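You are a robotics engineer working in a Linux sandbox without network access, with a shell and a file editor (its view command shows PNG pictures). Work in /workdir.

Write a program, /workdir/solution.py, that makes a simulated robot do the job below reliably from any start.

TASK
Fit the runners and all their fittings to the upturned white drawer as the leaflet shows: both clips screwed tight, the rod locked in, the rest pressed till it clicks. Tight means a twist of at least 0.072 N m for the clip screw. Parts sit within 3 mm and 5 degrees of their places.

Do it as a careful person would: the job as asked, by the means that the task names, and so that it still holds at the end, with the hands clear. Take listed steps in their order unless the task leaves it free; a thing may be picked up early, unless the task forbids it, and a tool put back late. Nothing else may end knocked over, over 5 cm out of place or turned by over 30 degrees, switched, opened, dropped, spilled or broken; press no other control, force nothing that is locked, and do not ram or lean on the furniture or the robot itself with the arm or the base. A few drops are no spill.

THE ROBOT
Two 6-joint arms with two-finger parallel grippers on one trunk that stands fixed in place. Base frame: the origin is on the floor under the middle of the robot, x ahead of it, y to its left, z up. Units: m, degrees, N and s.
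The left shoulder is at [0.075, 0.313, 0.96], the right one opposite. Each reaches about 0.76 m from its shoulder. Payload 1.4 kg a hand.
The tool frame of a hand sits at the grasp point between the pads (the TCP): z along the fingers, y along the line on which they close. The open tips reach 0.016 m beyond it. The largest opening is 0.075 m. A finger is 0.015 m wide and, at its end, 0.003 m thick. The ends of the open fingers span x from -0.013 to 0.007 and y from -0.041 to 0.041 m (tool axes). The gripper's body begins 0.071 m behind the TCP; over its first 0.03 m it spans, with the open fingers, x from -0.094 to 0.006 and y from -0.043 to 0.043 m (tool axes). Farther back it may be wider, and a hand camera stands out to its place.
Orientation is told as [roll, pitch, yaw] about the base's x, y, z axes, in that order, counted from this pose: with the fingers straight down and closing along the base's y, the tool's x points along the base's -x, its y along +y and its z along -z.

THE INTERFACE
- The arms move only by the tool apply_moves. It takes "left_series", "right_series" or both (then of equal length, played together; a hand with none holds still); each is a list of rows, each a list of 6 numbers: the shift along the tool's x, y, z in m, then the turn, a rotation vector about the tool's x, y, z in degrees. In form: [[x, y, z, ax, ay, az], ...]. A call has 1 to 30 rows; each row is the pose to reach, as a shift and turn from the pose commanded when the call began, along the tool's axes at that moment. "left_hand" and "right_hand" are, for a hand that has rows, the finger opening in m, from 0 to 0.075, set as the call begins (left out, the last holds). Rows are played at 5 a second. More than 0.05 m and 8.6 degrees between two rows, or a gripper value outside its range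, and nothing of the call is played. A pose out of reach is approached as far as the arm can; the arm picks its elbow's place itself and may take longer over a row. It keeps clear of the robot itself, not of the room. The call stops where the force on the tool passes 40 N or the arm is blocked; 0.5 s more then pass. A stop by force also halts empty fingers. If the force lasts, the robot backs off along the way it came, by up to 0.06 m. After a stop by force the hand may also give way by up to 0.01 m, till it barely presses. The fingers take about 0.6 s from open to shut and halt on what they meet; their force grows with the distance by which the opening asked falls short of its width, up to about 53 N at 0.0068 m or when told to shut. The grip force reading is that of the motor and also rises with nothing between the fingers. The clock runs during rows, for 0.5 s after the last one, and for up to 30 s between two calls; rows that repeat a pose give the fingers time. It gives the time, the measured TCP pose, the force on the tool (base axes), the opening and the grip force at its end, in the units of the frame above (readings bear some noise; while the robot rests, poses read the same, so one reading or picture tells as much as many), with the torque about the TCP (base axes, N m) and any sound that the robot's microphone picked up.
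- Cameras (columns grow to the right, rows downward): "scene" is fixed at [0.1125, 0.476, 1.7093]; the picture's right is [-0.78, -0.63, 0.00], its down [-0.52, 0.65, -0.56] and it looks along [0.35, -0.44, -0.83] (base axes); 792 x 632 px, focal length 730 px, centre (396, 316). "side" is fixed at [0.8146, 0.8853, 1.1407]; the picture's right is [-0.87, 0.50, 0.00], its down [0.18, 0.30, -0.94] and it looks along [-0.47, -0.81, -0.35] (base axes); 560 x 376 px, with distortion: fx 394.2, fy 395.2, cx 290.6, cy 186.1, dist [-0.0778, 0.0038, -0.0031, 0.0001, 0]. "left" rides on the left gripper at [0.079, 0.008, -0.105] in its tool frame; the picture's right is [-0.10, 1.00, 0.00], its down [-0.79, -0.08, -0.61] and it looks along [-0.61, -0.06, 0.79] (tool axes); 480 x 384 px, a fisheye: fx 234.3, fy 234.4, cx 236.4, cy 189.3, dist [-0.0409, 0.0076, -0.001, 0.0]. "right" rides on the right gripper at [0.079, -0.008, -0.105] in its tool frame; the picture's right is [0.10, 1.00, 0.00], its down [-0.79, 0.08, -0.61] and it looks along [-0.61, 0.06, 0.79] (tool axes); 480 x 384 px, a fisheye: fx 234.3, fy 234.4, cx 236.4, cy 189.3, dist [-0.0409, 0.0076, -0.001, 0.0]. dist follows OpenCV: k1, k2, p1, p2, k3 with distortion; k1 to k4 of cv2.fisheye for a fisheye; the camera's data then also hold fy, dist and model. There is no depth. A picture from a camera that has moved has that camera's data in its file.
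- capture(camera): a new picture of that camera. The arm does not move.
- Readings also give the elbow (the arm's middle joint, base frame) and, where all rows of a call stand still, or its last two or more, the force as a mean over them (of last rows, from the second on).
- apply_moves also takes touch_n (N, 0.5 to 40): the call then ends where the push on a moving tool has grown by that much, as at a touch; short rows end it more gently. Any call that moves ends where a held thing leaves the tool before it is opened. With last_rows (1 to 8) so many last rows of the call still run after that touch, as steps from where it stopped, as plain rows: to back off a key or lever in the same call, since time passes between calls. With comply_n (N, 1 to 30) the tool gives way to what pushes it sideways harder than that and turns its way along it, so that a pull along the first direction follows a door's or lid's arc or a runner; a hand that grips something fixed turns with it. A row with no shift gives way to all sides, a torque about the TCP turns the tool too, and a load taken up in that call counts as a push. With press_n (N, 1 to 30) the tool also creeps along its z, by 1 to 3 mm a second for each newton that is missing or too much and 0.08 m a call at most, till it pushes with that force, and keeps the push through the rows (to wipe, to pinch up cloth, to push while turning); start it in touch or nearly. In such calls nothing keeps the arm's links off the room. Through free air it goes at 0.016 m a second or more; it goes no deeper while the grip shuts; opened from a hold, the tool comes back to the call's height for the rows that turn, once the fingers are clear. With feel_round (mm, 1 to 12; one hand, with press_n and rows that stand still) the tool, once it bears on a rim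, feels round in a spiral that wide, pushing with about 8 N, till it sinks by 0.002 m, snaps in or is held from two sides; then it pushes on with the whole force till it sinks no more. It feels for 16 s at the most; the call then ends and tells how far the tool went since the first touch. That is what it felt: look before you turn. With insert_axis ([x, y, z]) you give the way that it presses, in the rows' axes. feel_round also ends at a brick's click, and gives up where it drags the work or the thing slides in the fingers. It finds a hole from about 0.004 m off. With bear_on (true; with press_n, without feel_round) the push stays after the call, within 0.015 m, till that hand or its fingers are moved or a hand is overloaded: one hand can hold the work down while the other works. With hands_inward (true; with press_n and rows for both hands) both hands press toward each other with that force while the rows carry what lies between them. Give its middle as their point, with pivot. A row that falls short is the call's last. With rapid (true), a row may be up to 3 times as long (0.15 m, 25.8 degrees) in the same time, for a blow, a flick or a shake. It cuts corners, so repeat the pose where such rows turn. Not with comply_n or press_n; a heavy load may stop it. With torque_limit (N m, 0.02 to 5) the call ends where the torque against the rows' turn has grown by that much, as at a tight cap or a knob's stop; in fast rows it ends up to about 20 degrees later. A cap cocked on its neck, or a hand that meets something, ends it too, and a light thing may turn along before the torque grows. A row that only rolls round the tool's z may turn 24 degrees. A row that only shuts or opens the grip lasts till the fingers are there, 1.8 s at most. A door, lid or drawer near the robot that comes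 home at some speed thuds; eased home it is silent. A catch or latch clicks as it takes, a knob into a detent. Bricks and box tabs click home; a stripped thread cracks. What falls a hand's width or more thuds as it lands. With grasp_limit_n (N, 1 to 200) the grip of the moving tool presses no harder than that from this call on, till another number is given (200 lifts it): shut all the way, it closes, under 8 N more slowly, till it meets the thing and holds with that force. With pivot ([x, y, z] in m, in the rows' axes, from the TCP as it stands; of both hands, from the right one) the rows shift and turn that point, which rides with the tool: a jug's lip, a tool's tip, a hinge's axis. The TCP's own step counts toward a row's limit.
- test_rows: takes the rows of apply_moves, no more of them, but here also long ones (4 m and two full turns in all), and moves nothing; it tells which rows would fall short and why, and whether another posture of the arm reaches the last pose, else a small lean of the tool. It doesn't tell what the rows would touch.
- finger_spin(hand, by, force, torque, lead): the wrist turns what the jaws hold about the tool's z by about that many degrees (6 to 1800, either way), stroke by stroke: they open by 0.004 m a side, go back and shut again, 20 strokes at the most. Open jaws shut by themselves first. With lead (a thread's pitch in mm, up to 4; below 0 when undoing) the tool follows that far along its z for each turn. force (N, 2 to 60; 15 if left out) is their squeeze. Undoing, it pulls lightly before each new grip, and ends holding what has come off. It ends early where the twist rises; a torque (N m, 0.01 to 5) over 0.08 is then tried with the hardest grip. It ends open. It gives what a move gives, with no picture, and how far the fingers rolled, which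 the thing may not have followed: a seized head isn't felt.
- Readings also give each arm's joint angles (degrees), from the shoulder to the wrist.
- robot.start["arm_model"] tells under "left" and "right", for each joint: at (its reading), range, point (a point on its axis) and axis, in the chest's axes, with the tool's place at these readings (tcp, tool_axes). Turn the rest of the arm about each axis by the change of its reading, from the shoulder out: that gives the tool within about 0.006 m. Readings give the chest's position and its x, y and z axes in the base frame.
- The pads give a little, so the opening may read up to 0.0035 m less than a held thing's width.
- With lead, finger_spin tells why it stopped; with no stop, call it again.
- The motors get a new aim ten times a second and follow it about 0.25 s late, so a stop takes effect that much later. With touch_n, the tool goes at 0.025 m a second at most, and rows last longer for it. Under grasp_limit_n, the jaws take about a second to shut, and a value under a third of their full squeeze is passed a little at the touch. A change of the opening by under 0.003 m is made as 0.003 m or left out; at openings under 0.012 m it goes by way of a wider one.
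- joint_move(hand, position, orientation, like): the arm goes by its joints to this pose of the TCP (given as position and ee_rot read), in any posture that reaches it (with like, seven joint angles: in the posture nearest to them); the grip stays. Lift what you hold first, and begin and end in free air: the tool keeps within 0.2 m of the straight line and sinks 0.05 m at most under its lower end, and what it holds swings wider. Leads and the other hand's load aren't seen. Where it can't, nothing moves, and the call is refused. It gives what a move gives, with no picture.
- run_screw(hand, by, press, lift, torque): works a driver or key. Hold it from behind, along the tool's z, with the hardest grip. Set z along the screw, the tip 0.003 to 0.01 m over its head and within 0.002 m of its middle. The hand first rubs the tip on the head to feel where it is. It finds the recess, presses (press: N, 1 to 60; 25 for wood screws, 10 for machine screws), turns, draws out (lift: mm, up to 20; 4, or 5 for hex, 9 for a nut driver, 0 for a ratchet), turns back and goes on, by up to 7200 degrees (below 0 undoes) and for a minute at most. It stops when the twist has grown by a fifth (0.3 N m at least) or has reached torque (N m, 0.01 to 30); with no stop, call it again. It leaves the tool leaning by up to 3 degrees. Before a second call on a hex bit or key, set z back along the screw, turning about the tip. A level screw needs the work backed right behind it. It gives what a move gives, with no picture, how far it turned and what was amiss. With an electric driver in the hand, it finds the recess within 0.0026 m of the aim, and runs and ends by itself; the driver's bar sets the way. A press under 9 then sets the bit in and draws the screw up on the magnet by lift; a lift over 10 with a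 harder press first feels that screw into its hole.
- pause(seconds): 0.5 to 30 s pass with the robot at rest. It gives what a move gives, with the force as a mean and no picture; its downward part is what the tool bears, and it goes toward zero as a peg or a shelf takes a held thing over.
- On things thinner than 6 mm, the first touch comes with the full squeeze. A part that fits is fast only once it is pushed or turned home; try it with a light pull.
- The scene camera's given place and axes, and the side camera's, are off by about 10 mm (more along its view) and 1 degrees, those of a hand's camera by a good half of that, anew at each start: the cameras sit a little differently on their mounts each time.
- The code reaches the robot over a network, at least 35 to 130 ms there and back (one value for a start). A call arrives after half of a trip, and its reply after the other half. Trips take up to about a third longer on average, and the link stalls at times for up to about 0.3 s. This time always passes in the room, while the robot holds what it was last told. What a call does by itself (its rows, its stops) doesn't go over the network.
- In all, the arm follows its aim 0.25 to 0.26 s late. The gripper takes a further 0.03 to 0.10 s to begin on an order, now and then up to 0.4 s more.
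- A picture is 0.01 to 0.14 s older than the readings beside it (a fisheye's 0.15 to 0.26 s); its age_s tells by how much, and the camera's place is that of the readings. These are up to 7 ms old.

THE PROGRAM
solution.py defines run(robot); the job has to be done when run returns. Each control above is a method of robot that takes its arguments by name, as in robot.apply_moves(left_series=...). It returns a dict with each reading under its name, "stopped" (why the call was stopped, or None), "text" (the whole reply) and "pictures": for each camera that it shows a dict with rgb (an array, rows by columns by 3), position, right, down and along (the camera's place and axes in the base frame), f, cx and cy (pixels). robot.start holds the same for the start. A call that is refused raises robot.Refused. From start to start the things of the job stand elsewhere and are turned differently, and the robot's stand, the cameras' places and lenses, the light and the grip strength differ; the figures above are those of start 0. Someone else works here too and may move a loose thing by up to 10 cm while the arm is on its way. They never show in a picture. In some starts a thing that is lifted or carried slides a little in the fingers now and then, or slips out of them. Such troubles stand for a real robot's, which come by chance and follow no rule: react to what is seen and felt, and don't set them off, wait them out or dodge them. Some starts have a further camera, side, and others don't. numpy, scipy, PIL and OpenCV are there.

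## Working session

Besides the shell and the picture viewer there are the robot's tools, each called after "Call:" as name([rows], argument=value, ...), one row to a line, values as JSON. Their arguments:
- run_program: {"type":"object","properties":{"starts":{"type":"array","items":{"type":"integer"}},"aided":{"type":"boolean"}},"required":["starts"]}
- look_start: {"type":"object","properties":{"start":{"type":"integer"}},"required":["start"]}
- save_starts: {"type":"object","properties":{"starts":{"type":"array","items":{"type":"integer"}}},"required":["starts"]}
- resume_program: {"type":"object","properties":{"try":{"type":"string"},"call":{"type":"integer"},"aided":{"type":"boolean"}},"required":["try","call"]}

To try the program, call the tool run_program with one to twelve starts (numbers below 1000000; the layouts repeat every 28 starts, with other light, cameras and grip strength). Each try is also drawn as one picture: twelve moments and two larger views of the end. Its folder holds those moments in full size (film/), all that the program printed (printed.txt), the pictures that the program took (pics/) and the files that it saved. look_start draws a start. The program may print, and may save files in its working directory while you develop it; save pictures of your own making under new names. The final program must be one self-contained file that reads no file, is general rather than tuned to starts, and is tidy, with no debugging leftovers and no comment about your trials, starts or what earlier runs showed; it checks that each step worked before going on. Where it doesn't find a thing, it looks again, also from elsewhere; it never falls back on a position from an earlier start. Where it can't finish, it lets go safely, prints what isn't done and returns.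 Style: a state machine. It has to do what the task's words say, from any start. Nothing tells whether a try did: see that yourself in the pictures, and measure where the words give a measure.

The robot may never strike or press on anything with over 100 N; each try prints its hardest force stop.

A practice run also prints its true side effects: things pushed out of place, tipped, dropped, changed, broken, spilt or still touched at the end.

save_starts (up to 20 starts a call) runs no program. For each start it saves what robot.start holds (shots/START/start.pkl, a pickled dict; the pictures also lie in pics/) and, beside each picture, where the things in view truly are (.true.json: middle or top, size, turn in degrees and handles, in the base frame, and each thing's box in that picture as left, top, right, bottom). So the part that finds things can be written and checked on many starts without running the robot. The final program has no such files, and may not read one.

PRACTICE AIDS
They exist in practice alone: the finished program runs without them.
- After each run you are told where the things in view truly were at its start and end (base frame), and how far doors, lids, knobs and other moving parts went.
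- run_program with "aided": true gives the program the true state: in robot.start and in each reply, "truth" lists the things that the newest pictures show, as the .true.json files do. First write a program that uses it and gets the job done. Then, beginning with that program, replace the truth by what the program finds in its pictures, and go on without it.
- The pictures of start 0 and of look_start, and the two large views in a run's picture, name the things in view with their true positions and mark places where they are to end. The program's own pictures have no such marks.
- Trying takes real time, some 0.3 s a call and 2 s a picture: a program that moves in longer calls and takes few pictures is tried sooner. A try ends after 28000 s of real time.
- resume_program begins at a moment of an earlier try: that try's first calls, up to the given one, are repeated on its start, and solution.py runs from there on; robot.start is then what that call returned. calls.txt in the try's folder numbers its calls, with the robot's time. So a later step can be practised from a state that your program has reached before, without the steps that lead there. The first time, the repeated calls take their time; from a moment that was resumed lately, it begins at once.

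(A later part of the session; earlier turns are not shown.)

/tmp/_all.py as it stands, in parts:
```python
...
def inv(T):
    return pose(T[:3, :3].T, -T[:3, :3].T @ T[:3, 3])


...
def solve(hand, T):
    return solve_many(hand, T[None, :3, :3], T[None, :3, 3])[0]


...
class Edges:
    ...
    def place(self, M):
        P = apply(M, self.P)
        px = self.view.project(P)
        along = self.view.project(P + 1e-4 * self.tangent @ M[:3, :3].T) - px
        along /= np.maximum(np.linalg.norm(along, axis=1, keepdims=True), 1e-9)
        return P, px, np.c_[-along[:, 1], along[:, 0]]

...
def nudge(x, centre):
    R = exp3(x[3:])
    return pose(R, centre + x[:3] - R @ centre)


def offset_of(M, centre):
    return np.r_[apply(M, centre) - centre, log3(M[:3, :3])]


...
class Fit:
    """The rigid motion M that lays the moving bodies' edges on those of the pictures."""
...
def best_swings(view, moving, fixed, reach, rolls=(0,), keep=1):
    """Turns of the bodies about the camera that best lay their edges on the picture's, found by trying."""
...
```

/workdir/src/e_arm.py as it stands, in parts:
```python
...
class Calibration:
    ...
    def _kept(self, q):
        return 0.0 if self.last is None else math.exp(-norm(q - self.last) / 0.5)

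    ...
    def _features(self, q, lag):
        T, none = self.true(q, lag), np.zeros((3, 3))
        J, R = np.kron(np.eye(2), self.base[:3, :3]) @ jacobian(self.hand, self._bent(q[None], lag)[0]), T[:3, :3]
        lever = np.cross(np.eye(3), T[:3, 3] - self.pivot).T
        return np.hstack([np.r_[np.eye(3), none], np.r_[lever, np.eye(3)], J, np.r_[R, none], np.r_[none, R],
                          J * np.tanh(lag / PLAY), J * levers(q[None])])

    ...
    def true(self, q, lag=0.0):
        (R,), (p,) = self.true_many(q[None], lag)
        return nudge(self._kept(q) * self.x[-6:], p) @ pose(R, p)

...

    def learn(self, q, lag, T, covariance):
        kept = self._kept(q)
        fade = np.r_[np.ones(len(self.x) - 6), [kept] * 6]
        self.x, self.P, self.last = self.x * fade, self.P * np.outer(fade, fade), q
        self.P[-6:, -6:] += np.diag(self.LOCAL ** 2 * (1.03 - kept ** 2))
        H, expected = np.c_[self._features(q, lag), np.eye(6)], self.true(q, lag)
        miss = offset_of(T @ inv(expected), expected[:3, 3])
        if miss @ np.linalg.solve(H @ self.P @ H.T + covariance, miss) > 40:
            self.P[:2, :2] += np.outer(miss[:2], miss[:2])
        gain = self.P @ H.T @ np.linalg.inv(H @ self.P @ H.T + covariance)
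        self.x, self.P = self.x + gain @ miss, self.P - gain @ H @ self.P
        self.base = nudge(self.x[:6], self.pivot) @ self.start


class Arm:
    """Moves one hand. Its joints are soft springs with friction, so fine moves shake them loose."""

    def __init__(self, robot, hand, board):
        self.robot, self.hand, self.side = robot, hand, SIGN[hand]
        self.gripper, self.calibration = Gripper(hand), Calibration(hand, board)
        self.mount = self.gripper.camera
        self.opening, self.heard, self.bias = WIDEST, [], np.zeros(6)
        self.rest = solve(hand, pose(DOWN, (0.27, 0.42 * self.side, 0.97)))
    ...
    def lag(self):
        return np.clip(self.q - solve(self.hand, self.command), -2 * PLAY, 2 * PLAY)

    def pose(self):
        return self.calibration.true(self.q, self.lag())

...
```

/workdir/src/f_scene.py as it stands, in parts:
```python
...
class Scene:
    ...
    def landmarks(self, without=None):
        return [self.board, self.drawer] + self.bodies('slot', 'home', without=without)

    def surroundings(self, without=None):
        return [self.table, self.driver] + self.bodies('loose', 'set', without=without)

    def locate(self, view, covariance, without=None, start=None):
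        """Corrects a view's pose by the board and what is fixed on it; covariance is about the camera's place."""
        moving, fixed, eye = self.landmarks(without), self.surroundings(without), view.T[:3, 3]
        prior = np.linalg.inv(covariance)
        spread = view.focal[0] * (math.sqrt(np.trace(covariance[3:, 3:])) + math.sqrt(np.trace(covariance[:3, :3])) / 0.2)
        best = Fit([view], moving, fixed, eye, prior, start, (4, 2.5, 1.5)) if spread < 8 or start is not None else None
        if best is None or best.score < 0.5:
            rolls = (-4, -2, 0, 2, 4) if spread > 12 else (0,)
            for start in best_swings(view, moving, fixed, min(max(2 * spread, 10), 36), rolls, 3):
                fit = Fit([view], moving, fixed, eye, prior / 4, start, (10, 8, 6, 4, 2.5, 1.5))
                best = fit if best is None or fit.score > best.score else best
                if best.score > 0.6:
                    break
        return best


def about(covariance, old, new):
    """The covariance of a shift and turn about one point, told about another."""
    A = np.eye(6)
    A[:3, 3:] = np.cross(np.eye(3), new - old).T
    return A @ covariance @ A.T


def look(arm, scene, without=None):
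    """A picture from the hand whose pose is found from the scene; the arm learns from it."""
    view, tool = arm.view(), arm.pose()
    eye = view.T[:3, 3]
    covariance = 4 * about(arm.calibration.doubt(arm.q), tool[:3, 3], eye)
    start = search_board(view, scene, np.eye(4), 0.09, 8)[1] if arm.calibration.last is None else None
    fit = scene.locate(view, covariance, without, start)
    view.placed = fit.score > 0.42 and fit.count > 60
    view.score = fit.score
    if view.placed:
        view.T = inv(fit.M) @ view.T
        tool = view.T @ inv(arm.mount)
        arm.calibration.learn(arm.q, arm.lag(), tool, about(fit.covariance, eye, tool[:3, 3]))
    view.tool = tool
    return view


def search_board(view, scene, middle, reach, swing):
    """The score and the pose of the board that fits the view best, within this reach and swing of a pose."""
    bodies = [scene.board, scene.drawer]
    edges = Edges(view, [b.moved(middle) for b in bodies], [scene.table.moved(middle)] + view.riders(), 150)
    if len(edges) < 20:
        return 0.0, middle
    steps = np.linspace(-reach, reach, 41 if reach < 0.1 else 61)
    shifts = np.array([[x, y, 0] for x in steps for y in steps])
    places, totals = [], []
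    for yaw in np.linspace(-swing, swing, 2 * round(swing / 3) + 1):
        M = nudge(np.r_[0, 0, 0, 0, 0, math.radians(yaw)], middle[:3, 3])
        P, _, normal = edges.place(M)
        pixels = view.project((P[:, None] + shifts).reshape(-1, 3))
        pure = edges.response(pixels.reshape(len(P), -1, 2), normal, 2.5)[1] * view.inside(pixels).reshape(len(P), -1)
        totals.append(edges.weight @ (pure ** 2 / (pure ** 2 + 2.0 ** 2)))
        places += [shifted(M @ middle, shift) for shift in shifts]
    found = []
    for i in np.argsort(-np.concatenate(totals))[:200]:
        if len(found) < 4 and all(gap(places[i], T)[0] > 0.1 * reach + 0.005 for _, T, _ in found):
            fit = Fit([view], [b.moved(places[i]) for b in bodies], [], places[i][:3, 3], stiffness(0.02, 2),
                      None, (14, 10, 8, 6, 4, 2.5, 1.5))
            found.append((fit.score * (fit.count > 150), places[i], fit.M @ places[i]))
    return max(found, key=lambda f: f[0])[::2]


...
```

```bash
cd /workdir; cat src/x_dev.py src/x_survey.py src/x_ins.py tools/dev.py tools/t_sight.py tools/loose.py; ls runs shots | head -150 | tr '\n' ' '; df -h . | tail -1
```

```text
import pickle,os
np.set_printoptions(precision=2,suppress=True,linewidth=200)
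LOG=open('log.txt','w',buffering=1)
def log(*a): print(*a,file=LOG)
NAMES={'clip':'locking clip','screw':'clip screw','wheel':'height wheel','lever':'release lever','runner':'runner','damper':'soft close damper','buffer':'end buffer','bearing':'rod bearing','rod':'pinion rod','lock':'rod lock'}
def true_board(robot):
    t=[t for t in robot.start['truth'] if t['name']=='right runner'][0]['centre']
    return pose(None,(t[0],t[1]+0.212,0.72))
class Spy:
    def __init__(s,robot): s.r=robot;s.start=robot.start;s.Refused=robot.Refused;s.n=0;s.real={};s.t0=time.time();s.truth=robot.start.get('truth');s.t=0
    def __getattr__(s,name):
        def call(**k):
            t0=time.time();r=getattr(s.r,name)(**k);s.real[name]=s.real.get(name,0)+time.time()-t0;s.n+=1;s.t=r.get('t',s.t)
            if r.get('truth'): s.truth=r['truth']
            extra={a:b for a,b in r.items() if a not in('text','pictures','truth','t','taken','stops so far') and not a.startswith(('left_','right_','chest')) and 'joints allow' not in a and b}
            if extra: log(f'   #{s.n} t={s.t:.0f}',name,extra)
            return r
        return call
def told(robot,board,part,near):
    L=[t for t in robot.truth if NAMES[part.kind.name] in t['name']]
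    if not L: return None
    t=min(L,key=lambda t:norm(t['centre']-board[:3,3]-near))
    return ((t['centre']-board[:3,3])*1e3).round(0),t['yaw'],t['tilt'],((np.array(t['foot_top_z'])-.72)*1e3).round(0)
def off(A,B): return np.r_[(A-B)[:3,3]*1e3,np.degrees(log3(A[:3,:3]@B[:3,:3].T))]
def stamp(robot): return f"sim {robot.t:.0f} calls {robot.n} real {time.time()-robot.t0:.0f} cpu {time.process_time():.0f} "+' '.join(f'{k} {v:.0f}' for k,v in robot.real.items())
def keep(view,**more):
    return dict(rgb=view.rgb.astype(np.uint8),T=view.T.copy(),focal=view.focal,middle=view.middle,dist=view.dist,model=view.model,own=[b.T for b in view.own],score=getattr(view,'score',0),**more)
START=int(os.getcwd().split('start')[1]) if 'start' in os.getcwd() else 0

SURVEY=[(-150,380),(60,440),(190,330),(195,130),(-185,190)]
def run(robot):
    robot=Spy(robot);scene=Scene();L=pickle.load(open('/workdir/v/loose.pkl','rb'))[START%28][1]
    board=find_board(robot.start['pictures'],scene);log('board',board[:3,3])
    arms={h:Arm(robot,h,board) for h in SIGN};ground=ground_heights();out=[]
    for p in scene.parts: p.state='lost'
    space=Space(ground,[scene.board,scene.drawer,scene.driver]+[p.body() for p in scene.parts])
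    def go(a,q):
        stops,fault=route(a,space,q);log('route',len(stops),fault);a.glide(stops)
    for h,a in arms.items():
        a.find_mount(robot.start['pictures'][h]);a.glide([a.rest])
    for h,a in arms.items():
        v=look(a,scene);log('first',h,v.score,stamp(robot));out.append(keep(v,hand=h,tag='rest'))
        for x,y in SURVEY:
            q=viewpoint(a,space,vec(x,y*a.side,8)*MM,0.23)
            if q is None: log('no view',x,y);continue
            go(a,q);T=a.pose();v=look(a,scene);log('survey',x,y,round(v.score,2),off(v.tool,T),v.T[:3,3]*1e3);out.append(keep(v,hand=h,tag='survey'))
        for i,(k,p,t) in enumerate(L):
            if p[1]*a.side<0: continue
            eyes=[]
            for n in range(3):
                q=viewpoint(a,space,p*MM,0.15,eyes)
                if q is None: log('no view',k,p);break
                go(a,q);T=a.pose();v=look(a,scene);eyes.append(v.T[:3,3]);log(k,p,round(v.score,2),off(v.tool,T),v.T[:3,3]*1e3-p);out.append(keep(v,hand=h,tag=i))
        go(a,a.rest)
    pickle.dump(out,open('views.pkl','wb'));print(stamp(robot))

GRASP={'clip':(vec(8,0,2.5),52),'wheel':(vec(0,0,2.5),22),'lever':(vec(1,0,2.5),14),'runner':(vec(-5,0,15),26),'damper':(vec(-6,0,5),16),'buffer':(vec(0,0,3),16),'bearing':(vec(0,0,4),22),'lock':(vec(0,0,2),22),'screw':(vec(0,0,-0.5),9)}
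def run(robot):
    robot=Spy(robot);board=true_board(robot);scene=Scene();mode=int(os.getcwd().split('start')[1])//28
    arms={h:Arm(robot,h,board) for h in SIGN}
    for k,h in(('lock','left'),('wheel','right'),('buffer','right'),('lock','right')): scene.part(k,h).state='lost'
    for h,a in arms.items():
        a.find_mount(robot.start['pictures'][h]);a.glide([solve(h,pose(DOWN,[0.25,0.45*a.side,0.95]))[0]])
    h='left';a=arms[h];up=lambda T,d:shifted(T,vec(0,0,d));high=lambda T:up(T,0.175-T[2,3])
    for x,y,yaw in((-0.03,0.3,0),(-0.03,0.1,30),(-0.06,0.1,-40)):
        a.glide([a.joints_for(pose(turn(EY,-12)@turn(EZ,yaw)@DOWN,(x,y,0.19)))]);T=a.pose();v=look(a,scene);log('cal',round(v.score,2),off(v.tool,T))
    aim=[vec(0,0,0),vec(1.2,0,0),vec(0,1.2,0),vec(-1.5,-1.5,0),vec(0,0,0),vec(0,0,0)][mode]*MM
    for kind in [('clip','wheel','lever'),('runner','damper','buffer','bearing')][mode%2] if mode<4 else ('clip','screw'):
        p=scene.part(kind,h)
        tip,width=GRASP[kind];R=turn(EY,-12 if kind!='screw' else 0)@DOWN
        G=pose(R,tip*MM-TIP*R[:,2]);log('==',kind,robot.t)
        T=p.T@G
        a.glide([a.joints_for(high(a.pose())),a.joints_for(high(T)),a.joints_for(up(T,0.035))],opening=width*MM+0.018)
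        a.settle(up(T,0.022));v=look(a,scene);log('hover',round(v.score,2),off(v.tool,up(T,0.022)))
        a.play(a.shaken([a.joints_for(up(T,d))-a.bias for d in(0.015,0.008,0.002)],1.1,1.1))
        for k in range(3):
            a.settle(T);e=off(a.pose(),T);log('at',e)
            if abs(e[:3]).max()<0.9: break
        a.hold(5,opening=0);v=look(a,scene);log('shut',round(v.score,2),off(v.tool,T),a.width,a.squeeze)
        held=inv(v.tool)@p.T;p.state='held';D=p.kind.depth
        T0=v.tool;a.play(a.shaken([a.joints_for(up(T0,d)) for d in(0.004,0.008,0.013,0.02)],1.2,1));a.glide([a.joints_for(high(T0))])
        v=look(a,scene);b=p.body(v.tool@held);F=Fit([v],[b],scene.landmarks()+scene.surroundings(),b.centre(),stiffness(0.0005,1))
        log('lifted',round(v.score,2),round(F.score,2),off(F.M@b.T,b.T),told(robot,board,p,b.centre()),b.centre()*1e3)
        if F.score>0.4: held=inv(v.tool)@F.M@b.T
        goal=lambda d,x=0*aim:shifted(up(p.seat,d),x)@inv(held)
        def state(tag,see=True):
            if see: v=look(a,scene);log(tag,round(v.score,2),off(v.tool@held,p.seat),'F',a.force,told(robot,board,p,p.seat[:3,3]))
            else: log(tag,'kin',off(a.pose()@held,p.seat),'F',a.force)
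        a.glide([a.joints_for(high(goal(0))),a.joints_for(goal(D+0.012))]);a.settle(goal(D+0.006));state('over')
        push=lambda d,f,x=0*aim:a.pushing(goal(d,x),-f*EZ,p.seat[:3,3]+x)
        height=lambda:(a.pose()@held)[2,3]-p.seat[2,3]
        for k in range(8):
            x=aim if k<2 else 0*aim
            a.settle(goal(D+0.0025,x));state(' aim',False)
            a.play(a.shaken([push(D+0.001,0,x),push(D,0.5,x),push(D-0.001,1.5,x),push(D-0.001,2.5,x),push(D-0.002,2.5,x)],1.15,1.15)+[push(D-0.002,2.5,x)]*1);state(' peck',True)
            if height()<D-0.0015: break
        if kind=='screw':
            a.play(a.shaken([push(d,2) for d in np.linspace(D-0.002,0.006,8)],1.2,1.1)+[push(0.006,2)]*2);state('in')
            if mode==4:
                for k in range(3):
                    r=robot.finger_spin(hand=h,by=1080,lead=0.7,torque=0.1,force=20);log(r['text'][:600]);a.take(r);a.command=a.read;state('spun')
            else:
                at=p.seat[:3,3];z=height()
                spin=lambda ang,z:pose(turn(EZ,ang)@DOWN,at+vec(0,0,z+0.0005+TIP))
                ang=0
                for k in range(22):
                    S=np.linspace(ang,-70,8)[1:]
                    a.play([a.pushing(spin(s,z),-2*EZ,at) for s in S]+[a.pushing(spin(-70,z),-2*EZ,at)]);log('turned',off(a.pose(),spin(-70,z)),a.width,a.reply['left_moment'])
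                    a.hold(2,opening=0.02);ang=70
                    a.glide([a.joints_for(spin(s,z+0.006)) for s in(-70,-35,0,35,70)],rest=0);a.settle(spin(70,z+0.005))
                    v=look(a,scene);b=p.body(up(p.seat,z));F=Fit([v],[b],scene.landmarks()+scene.surroundings(),b.centre(),stiffness((0.0003,0.0003,0.002),1))
                    if F.score>0.3: z=(F.M@b.T)[2,3]-at[2]
                    log('screw',round(F.score,2),off(F.M@b.T,p.seat),told(robot,board,p,at))
                    a.settle(spin(70,z));a.hold(5,opening=0,grasp_limit_n=20);log('grip',off(a.pose(),spin(70,z)),a.width,a.squeeze)
        else:
            f0=2.5;n=len(a.heard)
            for f in(4,7,11,16,22,28):
                d=max(height(),0)
                a.play(a.shaken([push(d,x) for x in np.linspace(f0,f,4)],1.2,1.1)+[push(d,f)]*2);f0=f;state(f'push{f}')
                if len(a.heard)>n and f>7: break
            a.glide([push(0,0)])
        a.hold(4,opening=width*MM+0.012);T=a.pose()
        a.glide([a.joints_for(up(T,0.02)),a.joints_for(up(T,0.06))]);p.T,p.state=p.seat,'home';v=look(a,scene);log('after',round(v.score,2),told(robot,board,p,p.seat[:3,3]))
import sys,json,glob,pickle,os
def load(*names):
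    src=''.join(open(f'/workdir/src/{n}.py').read() for n in names)
    open('/tmp/_all.py','w').write(src)
    g=sys._getframe(1).f_globals
    exec(compile(src,'/tmp/_all.py','exec'),g)
import cv2,numpy as np
np.set_printoptions(precision=4,suppress=True,linewidth=160)
def pic(f):
    p=json.load(open(f[:-4]+'.json')); p['rgb']=cv2.imread(f)[:,:,::-1].copy(); return p
def draw(view,sets,sc=2,agree=None,crop=None,gamma=0.7):
    im=(np.clip(view.rgb/np.percentile(view.rgb,99),0,1)**gamma*255).astype(np.uint8)[:,:,::-1]
    x0,y0=0,0
    if crop is not None:
        x0,y0,S=int(crop[0]-crop[2]//2),int(crop[1]-crop[2]//2),crop[2]
        im=cv2.copyMakeBorder(im,400,400,400,400,0)[y0+400:y0+400+S,x0+400:x0+400+S]
    im=cv2.resize(im,None,fx=sc,fy=sc,interpolation=cv2.INTER_CUBIC)
    for k,px in enumerate(sets):
        for i,p in enumerate(px):
            a=1 if agree is None else agree[k][i]
            q=((p-[x0,y0]+0.5)*sc-0.5)*16
            if abs(q).max()<1e6: cv2.circle(im,(int(q[0]),int(q[1])),12,(0,255,0) if a>0.4 else (255,0,255),-1,cv2.LINE_AA,4)
    return im
def grid(ims,cols,out='/workdir/v/a.png'):
    h=max(i.shape[0] for i in ims);w=max(i.shape[1] for i in ims)
    M=np.zeros(((len(ims)+cols-1)//cols*h,cols*w,3),np.uint8)
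    for k,i in enumerate(ims): M[k//cols*h:k//cols*h+i.shape[0],k%cols*w:k%cols*w+i.shape[1]]=i
    cv2.imwrite(out,M)
def truth(s):
    return json.load(open(f'/workdir/shots/{s}/pics/000_scene.true.json'))['things']
def centre(s):
    t={x['name']:x['centre'] for x in truth(s%28)}
    r=t['right runner']
    return np.array([r[0],r[1]+0.212,0.72])
def views_of(folder):
    """Views saved by a survey, rebuilt."""
    g=sys._getframe(1).f_globals;out=[];G={h:g['Gripper'](h) for h in('left','right')}
    for d in pickle.load(open(folder+'/views.pkl','rb')):
        v=g['View'](dict(rgb=d['rgb'],f=d['focal'][0],fy=d['focal'][1],cx=d['middle'][0],cy=d['middle'][1],dist=d['dist'],model=d['model'],right=[1,0,0],down=[0,1,0],along=[0,0,1],position=[0,0,0]))
        v.T=d['T'];v.own=[g['Body'](b.shape,T) for b,T in zip(G[d['hand']].bodies(0.07),d['own'])];v.tag=d['tag'];v.hand=d['hand'];v.score=d['score'];v.placed=v.score>0.42;out.append(v)
    return out
import sys;sys.path.insert(0,'/workdir/tools');from dev import *
load('a_base','b_shapes','c_vision','d_models','e_arm','f_scene','g_space','i_find')
LL=pickle.load(open('/workdir/v/loose.pkl','rb'));scene=Scene();ground=ground_heights();ims=[];NV=int(os.environ.get('NV',2));found={}
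for f in sorted(glob.glob('/workdir/runs/01[57]_start*')):
    s=int(f.split('start')[1])
    if len(sys.argv)>1 and str(s) not in sys.argv: continue
    L=LL[s%28][1];A=[v for v in views_of(f) if v.placed];V=[v for v in A if v.tag in('survey','rest')]
    for p in scene.parts: p.state='slot'
    for p in scene.parts:
        c=sum(Patch(v,scene,p,p.body().centre(),p.shape.radius).cover(p.body()) for v in V if v.hand==p.hand)
        if c[1]<0.25*c[0]: p.state='lost'
    space=Space(ground,scene.landmarks()+[scene.driver]);line=[]
    for i,(k,q,t) in enumerate(L):
        p=scene.part(k,'left' if q[1]>0 else 'right');W=[v for v in A if v.tag==i][:NV];t0=time.time()
        if not W: continue
        S=Sighting(p,W,scene,space,q*MM+vec(0.003,-0.003,0))
        if S.T is None: line.append(f'{k} NONE');continue
        tilt=between(S.T[:3,2],EZ);e=(apply(S.T,p.shape.centre)-q*MM)*1e3;r=S.ranked[0]
        bad=abs(tilt-t['tilt'])>7 or norm(e)>3 or S.score<0.6 or S.lead<0.03
        line.append(f"{k} t{t['tilt']}/{tilt:.0f} e{norm(e):.1f} {r[2]:.2f} {r[3]:.2f} L{S.lead:.2f}" if bad else f'{k[:3]} {S.score:.2f}')
        if bad:
            for v in W:
                E=Edges(v,[p.body(S.T)],S.fixed+v.riders());im=draw(v,[v.project(E.P)],3,None,(*v.project(q*MM)[0],74));cv2.putText(im,f'{s} {k}',(2,12),0,0.45,(0,255,255));ims.append(im)
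    print(s,' | '.join(line),f'{time.time()-t0:.1f}')
if ims: grid(ims[:36],6)
import sys;sys.path.insert(0,'/workdir/tools');from dev import *
load('a_base','b_shapes','c_vision','d_models','e_arm','f_scene')
NAMES={'clip':'locking clip','screw':'clip screw','wheel':'height wheel','lever':'release lever','runner':'runner','damper':'soft close damper','buffer':'end buffer','bearing':'rod bearing','rod':'pinion rod','lock':'rod lock'}
def things(s):
    L=[]
    for f in glob.glob(f'/workdir/shots/{s}/pics/*.true.json'):
        for t in json.load(open(f))['things']:
            if not any(t['name']==u['name'] and norm(vec(*t['centre'])-u['centre'])<0.003 for u in L): L.append(t)
    return L
def loose(s):
    L=things(s);r=[t for t in L if t['name']=='right runner'][0]['centre'];c=vec(r[0],r[1]+0.212,0.72);out=[]
    for t in L:
        k=[k for k,n in NAMES.items() if n in t['name']]
        if not k: continue
        p=(vec(*t['centre'])-c)*1e3
        if abs(p[0])>170 or abs(p[1])>425: out.append((k[0],p,t))
    return c,out
if __name__=='__main__':
    for s in range(28):
        c,L=loose(s)
        print(s,(c[:2]*1e3).round().astype(int),' '.join(f"{k}({p[0]:.0f},{p[1]:.0f},t{t['tilt']})" for k,p,t in L))
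runs: 003_start15 004_start0 005_start15 005_start20 006_start20 007_start16 008_start10 009_start10 010_start10 010_start16 011_start16 012_start1 012_start2 012_start3 012_start4 012_start5 012_start6 012_start7 013_start10 013_start38 014_start10 014_start122 014_start150 014_start38 014_start66 014_start94 015_start196 015_start197 015_start198 015_start199 015_start200 015_start201 015_start202 015_start203 015_start204 015_start205 015_start206 015_start207 016_start196  shots: 0 1 10 11 12 13 14 15 16 17 18 19 2 20 21 22 23 24 25 26 27 28 29 3 4 5 6 7 8 9 /dev/vda        252G  2.5G   79G   3% /
```

View /workdir/start0/pics/000_scene.png

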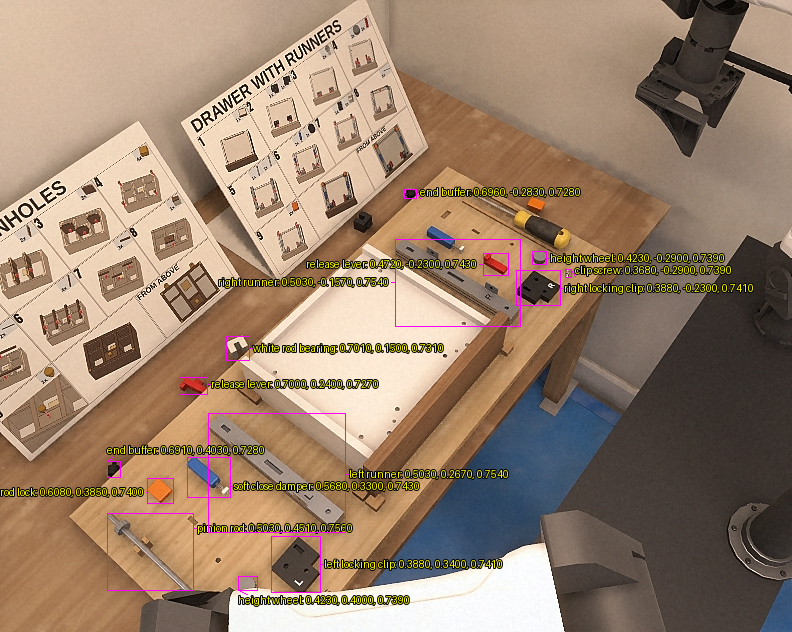

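```bash
cd /workdir; export OMP_NUM_THREADS=1; python tools/loose.py; cat runs/015_start196/log.txt | cut -c1-150 | head -60
```

```text
0 [503  55] lever(197,185,t90) buffer(188,348,t91) bearing(198,95,t90) buffer(193,-338,t91)
1 [503 -65] lever(189,196,t90) wheel(50,446,t90) buffer(-187,274,t91) lever(184,-308,t90) buffer(187,-152,t91)
2 [453 -15] lever(-23,452,t90) buffer(-107,447,t91) bearing(76,451,t90) lock(198,344,t0) wheel(8,-453,t90) buffer(186,-95,t91)
3 [ 503 -115] clip(181,160,t36) wheel(-67,439,t38) buffer(189,337,t91) bearing(67,442,t113) buffer(-89,-445,t180) damper(189,-389,t90)
4 [ 353 -115] buffer(65,444,t91) bearing(191,232,t90) buffer(-146,-445,t145)
5 [453  35] wheel(216,375,t180) buffer(-79,444,t91) damper(192,298,t90) wheel(-184,-367,t42) buffer(187,-383,t91)
6 [503 -15] buffer(-136,441,t91) bearing(-190,409,t90) wheel(188,-174,t0) buffer(207,-308,t91)
7 [553 -65] wheel(-185,402,t38) bearing(195,182,t90) buffer(-186,-264,t91)
8 [553 -15] wheel(-50,442,t38) buffer(26,444,t50) lock(192,259,t25) wheel(-185,-362,t38) buffer(-129,-443,t91)
9 [353  35] lever(197,256,t167) wheel(-165,440,t38) buffer(185,290,t91) wheel(-75,-438,t60) buffer(-53,-447,t91)
10 [453 -65] lock(43,444,t8) wheel(-188,-144,t90) buffer(-65,-445,t91)
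11 [453  85] wheel(204,358,t180) buffer(-190,201,t91) bearing(-106,442,t113) lock(183,211,t51) buffer(192,-377,t180)
12 [ 503 -115] wheel(-183,246,t48) buffer(-184,435,t91) lock(189,276,t43) wheel(-145,-443,t0) buffer(-187,-362,t91)
13 [503 -65] damper(189,73,t90) bearing(-13,442,t113) lock(195,333,t0) lever(-78,-446,t90)
14 [353  85] screw(-185,330,t82) lever(189,285,t90) wheel(-183,383,t53) buffer(-47,461,t91) buffer(186,-278,t91)
15 [353 -15] wheel(-75,446,t90) runner(208,367,t90) buffer(21,-442,t91)
16 [ 403 -115] wheel(-143,443,t90) buffer(32,457,t91) wheel(216,-275,t180) buffer(-193,-359,t91)
17 [ 453 -115] buffer(-165,446,t180) lever(189,-281,t167) wheel(199,-181,t90) buffer(-187,-360,t91)
18 [503  35] wheel(-158,472,t180) buffer(189,389,t91) damper(191,306,t90) lever(196,-367,t90) wheel(10,-439,t46)
19 [453  85] buffer(-25,443,t91) bearing(-66,450,t90) lock(190,363,t0) buffer(24,-443,t91)
20 [353 -15] clip(181,-305,t34) screw(39,486,t82) lever(-39,448,t90) buffer(61,448,t91) bearing(193,192,t90)
21 [553 -65] wheel(-157,438,t59) buffer(186,193,t91) bearing(-19,449,t90) lever(-137,-440,t90) wheel(-184,-385,t90)
22 [403 -65] wheel(35,445,t90) buffer(-187,322,t91) bearing(194,66,t90) wheel(-185,-267,t38) buffer(-187,-307,t91)
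23 [503  35] lever(192,327,t90) buffer(-30,444,t91) wheel(185,-243,t38) buffer(-188,-115,t91)
24 [503  35] buffer(-75,458,t91) bearing(61,455,t90) lever(-191,-352,t90) buffer(-187,-386,t145) damper(193,-243,t90)
25 [453  35] buffer(-78,441,t91) bearing(86,452,t90) wheel(-184,-332,t44)
26 [503  35] wheel(-89,438,t47) buffer(193,312,t91) bearing(45,449,t90) wheel(-183,-371,t48) buffer(206,-279,t91)
27 [403  35] bearing(-163,445,t90) lever(-16,-441,t90) wheel(190,-220,t90) buffer(-190,-257,t91)
board [0.48 0.05 0.72]
first left 0.5930126043700206 sim 5 calls 3 real 9 cpu 3 apply_moves 4 capture 2
route 1 0.0
survey -150 380 0.62 [-8.49 -5.17 -3.28  0.97 -2.03  0.09] [-158.74  371.37  236.17]
route 1 0.0
survey 60 440 0.55 [-0.85 -5.61  0.42 -0.32  0.26 -0.16] [ 25.19 429.51 245.26]
route 1 0.0
survey 190 330 0.57 [ 0.88  0.3   7.27  0.15 -1.1   0.1 ] [145.1  306.58 261.51]
route 5 0.0
survey 195 130 0.66 [-17.47   5.56 -12.8    0.27   1.54  -0.21] [101.59 230.02 207.92]
route 5 0.0
survey -185 190 0.57 [17.68 -5.28  1.37 -0.1  -0.09 -0.5 ] [-200.72  236.58  237.13]
route 5 0.0
lever [197. 185.   7.] 0.69 [ 12.17 -12.73   2.94  -2.12  -1.79  -2.  ] [-109.87  -24.13   97.07]
route 4 0.0
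lever [197. 185.   7.] 0.25 [0. 0. 0. 0. 0. 0.] [-22.   -92.69 129.92]
route 1 0.0
lever [197. 185.   7.] 0.42 [-13.3   11.93   6.64   1.88   1.72   1.14] [-42.44  48.3  240.62]
route 3 0.0
buffer [188. 348.   8.] 0.5 [-2.07 10.38 -3.05  0.13  0.78  1.04] [-38.03 -22.34 199.11]
route 1 0.0
buffer [188. 348.   8.] 0.5 [-0.64  1.22  7.46  0.51 -0.04  0.92] [  -9.77 -131.74   89.43]
route 4 0.0
buffer [188. 348.   8.] 0.5 [ 8.18  1.52  6.86  0.44 -1.5   0.67] [-92.26  67.47 105.24]
route 2 0.0
bearing [198.  95.  11.] 0.75 [ -8.39 -13.9   -6.79  -0.12   0.7   -0.48] [-27.91  86.41 193.97]
route 5 0.0
bearing [198.  95.  11.] 0.8 [ 3.27  5.15 -0.13  0.05  0.32 -0.22] [-183.77  -47.05  258.57]
route 4 0.0
bearing [198.  95.  11.] 0.67 [ 5.16  6.92  5.59 -0.1  -0.26 -0.17] [-135.76  192.61   94.39]
route 1 0.0
first right 0.6294139358682888 sim 61 calls 33 real 73 cpu 6 apply_moves 41 capture 26
route 1 0.0
survey -150 380 0.72 [-1.8  -0.38  0.04 -0.66 -1.   -0.15] [-145.54 -379.19  242.73]
route 1 0.0
survey 60 440 0.65 [-1.34  1.06 -1.61 -0.07  0.    0.01] [  31.62 -434.31  239.15]
route 1 0.0
survey 190 330 0.69 [ 0.71  0.15  2.74 -0.15 -0.31 -0.19] [ 115.5  -431.81  185.51]
route 2 0.0
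survey 195 130 0.74 [ 1.9   0.07  1.11  0.12 -0.04 -0.03] [ 169.24 -220.32  230.98]
route 5 0.0
survey -185 190 0.6 [ 1.49 -0.64  1.64  0.26  0.15 -0.04] [-215.07 -137.1   234.99]
route 5 0.0
buffer [ 193. -338.    8.] 0.71 [-0.14 -2.06  1.22 -0.09 -0.33 -0.19] [-19.62 -83.85 132.64]
route 1 0.0
buffer [ 193. -338.    8.] 0.56 [ 1.32 -0.36  0.82  0.19 -0.28  0.09] [-117.17  -26.19   84.52]
route 5 0.0
buffer [ 193. -338.    8.] 0.77 [-1.24  0.07  2.49 -0.23 -1.39 -0.39] [-65.56 120.44  87.81]
route 1 0.0
```

```bash
cd /workdir; python - <<'E'
import re
p='src/e_arm.py';s=open(p).read()
old=s[s.index("    def learn(self, q, lag, T, covariance):"):s.index("class Arm:")]
new='''    def learn(self, q, lag, T, before, after):
        """Takes in a tool pose T that was fitted under the covariance before and came out with the covariance after."""
        kept, expected = self._kept(q), self.true(q, lag)
        fade = np.r_[np.ones(len(self.x) - 6), [kept] * 6]
        self.x, self.P, self.last = self.x * fade, self.P * np.outer(fade, fade), q
        self.P[-6:, -6:] += np.diag(self.LOCAL ** 2 * (1.03 - kept ** 2))
        H, miss = np.c_[self._features(q, lag), np.eye(6)], offset_of(T @ inv(expected), expected[:3, 3])
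        if miss @ np.linalg.solve(before, miss) > 20:
            self.P[:2, :2] += 0.5 * np.outer(miss[:2], miss[:2])
            self.P[-6:, -6:] += 0.25 * np.outer(miss, miss)
        news = np.linalg.inv(after) - np.linalg.inv(before)
        gain = self.P @ H.T @ np.linalg.inv(np.eye(6) + news @ H @ self.P @ H.T)
        self.x, self.P = self.x + gain @ np.linalg.solve(after, miss), self.P - gain @ news @ H @ self.P
        self.base = nudge(self.x[:6], self.pivot) @ self.start


'''
s=s.replace(old,new);open(p,'w').write(s)
p='src/f_scene.py';s=open(p).read()
old=s[s.index("    def locate(self"):s.index("def about(")]
new='''    def locate(self, view, covariance, without=None, start=None):
        """Corrects a view's pose by the board and what is fixed on it; covariance is about the camera's place."""
        moving, fixed, eye = self.landmarks(without), self.surroundings(without), view.T[:3, 3]
        prior = np.linalg.inv(covariance)

        def merit(fit):
            x = offset_of(fit.M, eye)
            return fit.score - min(0.012 * x @ prior @ x, 0.15 if fit.count > 300 else 1.0)

        spread = view.focal[0] * (math.sqrt(np.trace(covariance[3:, 3:])) + math.sqrt(np.trace(covariance[:3, :3])) / 0.2)
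        fits = [Fit([view], moving, fixed, eye, prior, start, (5, 3.5, 2.5, 1.5))]
        if merit(fits[0]) < 0.55 or spread > 10 and start is None:
            for start in best_swings(view, moving, fixed, min(max(2 * spread, 10), 36), (-4, -2, 0, 2, 4) if spread > 12 else (0,), 3):
                fits.append(Fit([view], moving, fixed, eye, prior, start, (10, 8, 6, 4, 2.5, 1.5)))
                if merit(fits[-1]) > 0.6:
                    break
        best = max(fits, key=merit)
        return best, merit(best)


'''
s=s.replace(old,new)
old=s[s.index("def look(arm"):s.index("def search_board")]
new='''def look(arm, scene, without=None):
    """A picture from the hand whose pose is found from the scene; the arm learns from it."""
    view, tool = arm.view(), arm.pose()
    eye = view.T[:3, 3]
    doubt = 4 * about(arm.calibration.doubt(arm.q), tool[:3, 3], eye)
    start = search_board(view, scene, np.eye(4), 0.09, 8)[1] if arm.calibration.last is None else None
    fit, view.score = scene.locate(view, doubt, without, start)
    if view.score > 0.4 and fit.count > 60:
        view.T = inv(fit.M) @ view.T
        tool = view.T @ inv(arm.mount)
        arm.calibration.learn(arm.q, arm.lag(), tool, *(about(C, eye, tool[:3, 3]) for C in (doubt, fit.covariance)))
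    view.tool = tool
    return view


'''
s=s.replace(old,new);open(p,'w').write(s)
E
grep -n "turned\|screw \|grip" runs/014_start150/log.txt | cut -c1-170 | tail -42; grep -n "push\|heard" runs/014_start38/log.txt | cut -c1-200 | head -30
```

```text
64:turned [ 0.53 -0.78  0.07 -0.17  0.06  1.57] 0.0081 [-0.06, -0.1, 0.07]
65:screw 0.45 [-0.02  0.01  1.47  0.02 -0.01 -0.  ] (array([-100.,   71.,   92.]), -165.0, 0, array([ 81., 103.]))
66:grip [ 3.72 -0.51  5.38 -0.45 -0.75  0.6 ] 0.0003 0.0
67:turned [ 0.62 -3.63  4.92 -0.85 -0.08  1.66] 0.0 [0.0, -0.09, 0.08]
68:screw 0.5 [-0.04  0.06  1.98 -0.09 -0.01  0.  ] (array([-99.,  71.,  92.]), -163.0, 0, array([ 81., 103.]))
69:grip [ 0.8   1.33  0.66 -0.02 -0.03  0.11] 0.0075 30.2
70:turned [ 2.46 -3.56  0.39 -0.46 -0.29  1.38] 0.0075 [-0.03, -0.11, 0.08]
71:screw 0.52 [ 0.22 -0.12  1.66  0.19  0.33 -0.01] (array([-99.,  71.,  92.]), 62.0, 0, array([ 81., 103.]))
72:grip [ 0.08 -0.42 -0.52 -0.03 -0.15 -0.03] 0.0078 34.5
73:turned [ 1.41 -1.12 -0.37 -0.21 -0.09  1.79] 0.0078 [-0.01, -0.03, 0.06]
74:screw 0.49 [ 0.32 -0.18  0.56  0.23  0.49 -0.  ] (array([-99.,  71.,  92.]), -76.0, 0, array([ 81., 103.]))
75:grip [ 0.14 -0.57 -0.79 -0.08 -0.02  0.03] 0.0078 32.0
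76:turned [ 1.4  -1.04 -0.16 -0.32 -0.01  1.57] 0.0078 [-0.09, -0.04, 0.04]
77:screw 0.5 [ 0.39 -0.17  0.9   0.24  0.59 -0.01] (array([-99.,  71.,  91.]), 145.0, 0, array([ 80., 102.]))
78:grip [ 0.16 -0.33  0.42  0.07  0.05  0.06] 0.0075 31.1
79:turned [ 1.6  -1.94  0.65 -0.32 -0.01  1.59] 0.0075 [-0.06, -0.02, 0.08]
80:screw 0.49 [ 0.17 -0.11 -0.16  0.15  0.28 -0.  ] (array([-99.,  71.,  91.]), 7.0, 0, array([ 80., 102.]))
81:grip [-0.26 -0.89  0.19  0.02 -0.09  0.03] 0.0078 26.0
82:turned [ 1.29 -1.05  0.91 -0.38  0.08  1.66] 0.0078 [0.01, -0.06, 0.05]
83:screw 0.33 [ 0.01 -0.   -0.64 -0.06  0.01 -0.  ] (array([-99.,  71.,  91.]), -132.0, 0, array([ 80., 102.]))
84:grip [ 0.4   0.18  0.79 -0.1  -0.08  0.1 ] 0.0078 27.6
85:turned [ 1.47 -1.88  1.09 -0.53 -0.09  1.55] 0.0078 [-0.03, -0.11, 0.09]
86:screw 0.32 [-0.01  0.02 -0.72 -0.05  0.01 -0.  ] (array([-99.,  71.,  90.]), 89.0, 0, array([ 79., 101.]))
87:grip [ 0.41  0.21  1.69 -0.03 -0.12  0.01] 0.0075 33.4
88:turned [ 1.28 -2.11  2.08 -0.4  -0.18  1.34] 0.0075 [-0.08, -0.12, 0.06]
89:screw 0.41 [ 0.03 -0.02 -0.85  0.05  0.05  0.  ] (array([-99.,  71.,  90.]), -48.0, 0, array([ 79., 101.]))
90:grip [ 0.23 -0.46  1.32 -0.06 -0.21  0.04] 0.0078 16.4
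91:turned [ 1.22 -1.04  1.65 -0.28  0.09  1.45] 0.0078 [-0.06, -0.04, 0.07]
92:screw 0.5 [ 0.19 -0.1  -1.3   0.09  0.32 -0.01] (array([-99.,  71.,  90.]), -100.0, 0, array([ 79., 101.]))
93:grip [ 0.69  0.36  1.7  -0.07 -0.21  0.32] 0.0078 20.6
94:turned [-0.26  2.6   2.19  0.31  0.4   1.96] 0.0078 [0.03, -0.04, 0.16]
95:screw 0.35 [ 0.05  0.   -1.19 -0.06  0.09 -0.  ] (array([-99.,  71.,  90.]), -104.0, 0, array([ 79., 101.]))
96:grip [ 0.12 -0.13  0.69 -0.09 -0.27 -0.17] 0.0078 30.5
97:turned [ 2.77 -5.01  1.37 -0.99 -0.35  2.11] 0.0078 [-0.04, -0.09, 0.16]
98:screw 0.46 [ 0.08 -0.02 -0.8   0.03  0.11  0.  ] (array([-99.,  71.,  90.]), -108.0, 0, array([ 79., 101.]))
99:grip [ 0.13 -0.31  1.27 -0.08 -0.19 -0.04] 0.0078 34.3
100:turned [-0.04  1.05  1.92  0.08  0.35  2.86] 0.0075 [0.0, -0.06, 0.25]
101:screw 0.32 [-0.03 -0.01 -1.52 -0.02 -0.06  0.  ] (array([-99.,  71.,  90.]), -119.0, 0, array([ 79., 101.]))
102:grip [ 0.14 -0.58  1.56 -0.13 -0.29 -0.06] 0.0075 30.3
103:turned [-1.95  5.36  3.1   1.05  0.96  1.46] 0.006 [-0.02, -0.07, 0.05]
104:screw 0.47 [ 0.26 -0.08 -0.9   0.13  0.37 -0.  ] (array([-100.,   71.,   90.]), -124.0, 0, array([ 79., 101.]))
105:grip [ 0.22 -0.28  0.37 -0.02  0.06 -0.1 ] 0.0078 24.6
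16:push4 0.73 [ 0.89 -0.3   1.1   0.38  0.12 -0.01] F [ 0.1 -0.9  3. ] (array([  6., 114., 102.]), -90.0, 1, array([ 79., 126.]))
17:push7 0.72 [ 0.93 -0.34  0.95  0.21 -0.12  0.1 ] F [ 1.3 -1.3  6.8] (array([  6., 114., 102.]), -90.0, 0, array([ 79., 125.]))
18:push11 0.73 [ 0.87 -0.38  0.93  0.25 -0.04  0.22] F [-4.6  1.5 11.1] (array([  6., 114., 102.]), -90.0, 0, array([ 79., 125.]))
19:push16 0.72 [ 0.74 -0.35  0.45  0.29 -0.03  0.23] F [ 1.8 -1.6 15.4] (array([  5., 114., 101.]), -90.0, 0, array([ 79., 124.]))
20:   #38 t=71 apply_moves {'heard': 'snap'}
21:push22 0.72 [ 0.36 -0.25  0.26  0.52 -0.02  0.12] F [ 3.2 -3.9 21.8] (array([  5., 114., 101.]), -90.0, 0, array([ 79., 123.]))
22:   #40 t=73 apply_moves {'heard': 'pop'}
23:   #41 t=75 apply_moves {'heard': 'snap'}
37:push4 0.78 [-0.57  0.05  0.96 -0.02  0.42  0.08] F [ 2.5 -2.7  3.5] (array([  0., 114., 113.]), -90.0, 0, array([102., 124.]))
38:push7 0.78 [-0.57  0.02  0.89 -0.02  0.33  0.08] F [ 2.5 -1.4  6.5] (array([  0., 114., 113.]), -90.0, 0, array([102., 124.]))
39:push11 0.77 [-0.44  0.02  0.82 -0.15  0.04  0.16] F [-4.8  3.4  9.7] (array([  0., 114., 113.]), -90.0, 0, array([102., 124.]))
40:   #71 t=131 apply_moves {'heard': 'snap'}
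41:push16 0.75 [-0.24 -0.22 -0.17 -0.2   0.03  0.12] F [ 0.1  0.9 14.2] (array([  1., 114., 112.]), -90.0, 0, array([101., 123.]))
52:push4 0.76 [ 0.36 -0.02  1.35 -0.05 -0.19 -0.04] F [-1.5  0.2  3. ] (array([-95., 114., 112.]), -90.0, 0, array([101., 122.]))
53:push7 0.75 [ 0.34 -0.    1.32 -0.01 -0.14 -0.1 ] F [0.2 1.4 5.9] (array([-95., 114., 112.]), -90.0, 0, array([101., 122.]))
54:push11 0.75 [ 0.39 -0.04  1.18  0.07 -0.07 -0.1 ] F [1.1 0.9 9.6] (array([-95., 114., 112.]), -90.0, 0, array([101., 122.]))
55:   #100 t=180 apply_moves {'heard': 'snap'}
56:push16 0.73 [ 0.56 -0.28  0.14 -0.08 -0.32 -0.1 ] F [-0.6  0.9 14.3] (array([-95., 114., 111.]), -90.0, 0, array([100., 121.]))
82:push4 0.77 [-25.99   9.82  22.51  -1.51  -1.42  -0.01] F [ 2.5 -1.8  7.6] (array([ 73., 124., 137.]), -90.0, 2, array([122., 152.]))
83:push7 0.78 [-26.04   9.88  22.59  -1.73  -2.04   0.18] F [-1.2 -0.7 10.2] (array([ 73., 124., 137.]), -90.0, 2, array([122., 152.]))
84:push11 0.77 [-25.74   9.89  22.36  -1.08  -0.66   0.06] F [-1.3  0.2 12.7] (array([ 73., 124., 137.]), -90.0, 1, array([123., 151.]))
85:push16 0.78 [-26.01   9.88  22.52  -1.51  -1.66   0.04] F [-2.2  0.7 19.8] (array([ 73., 124., 137.]), -90.0, 2, array([122., 152.]))
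86:push22 0.77 [-25.69   9.93  22.41  -1.61  -1.2    0.15] F [-3.9  1.4 21.8] (array([ 73., 124., 137.]), -90.0, 2, array([122., 152.]))
88:push28 0.77 [-26.2    9.91  22.58  -1.74  -1.58   0.09] F [ 3.2 -1.5  2.7] (array([ 73., 124., 137.]), -90.0, 2, array([122., 152.]))
```

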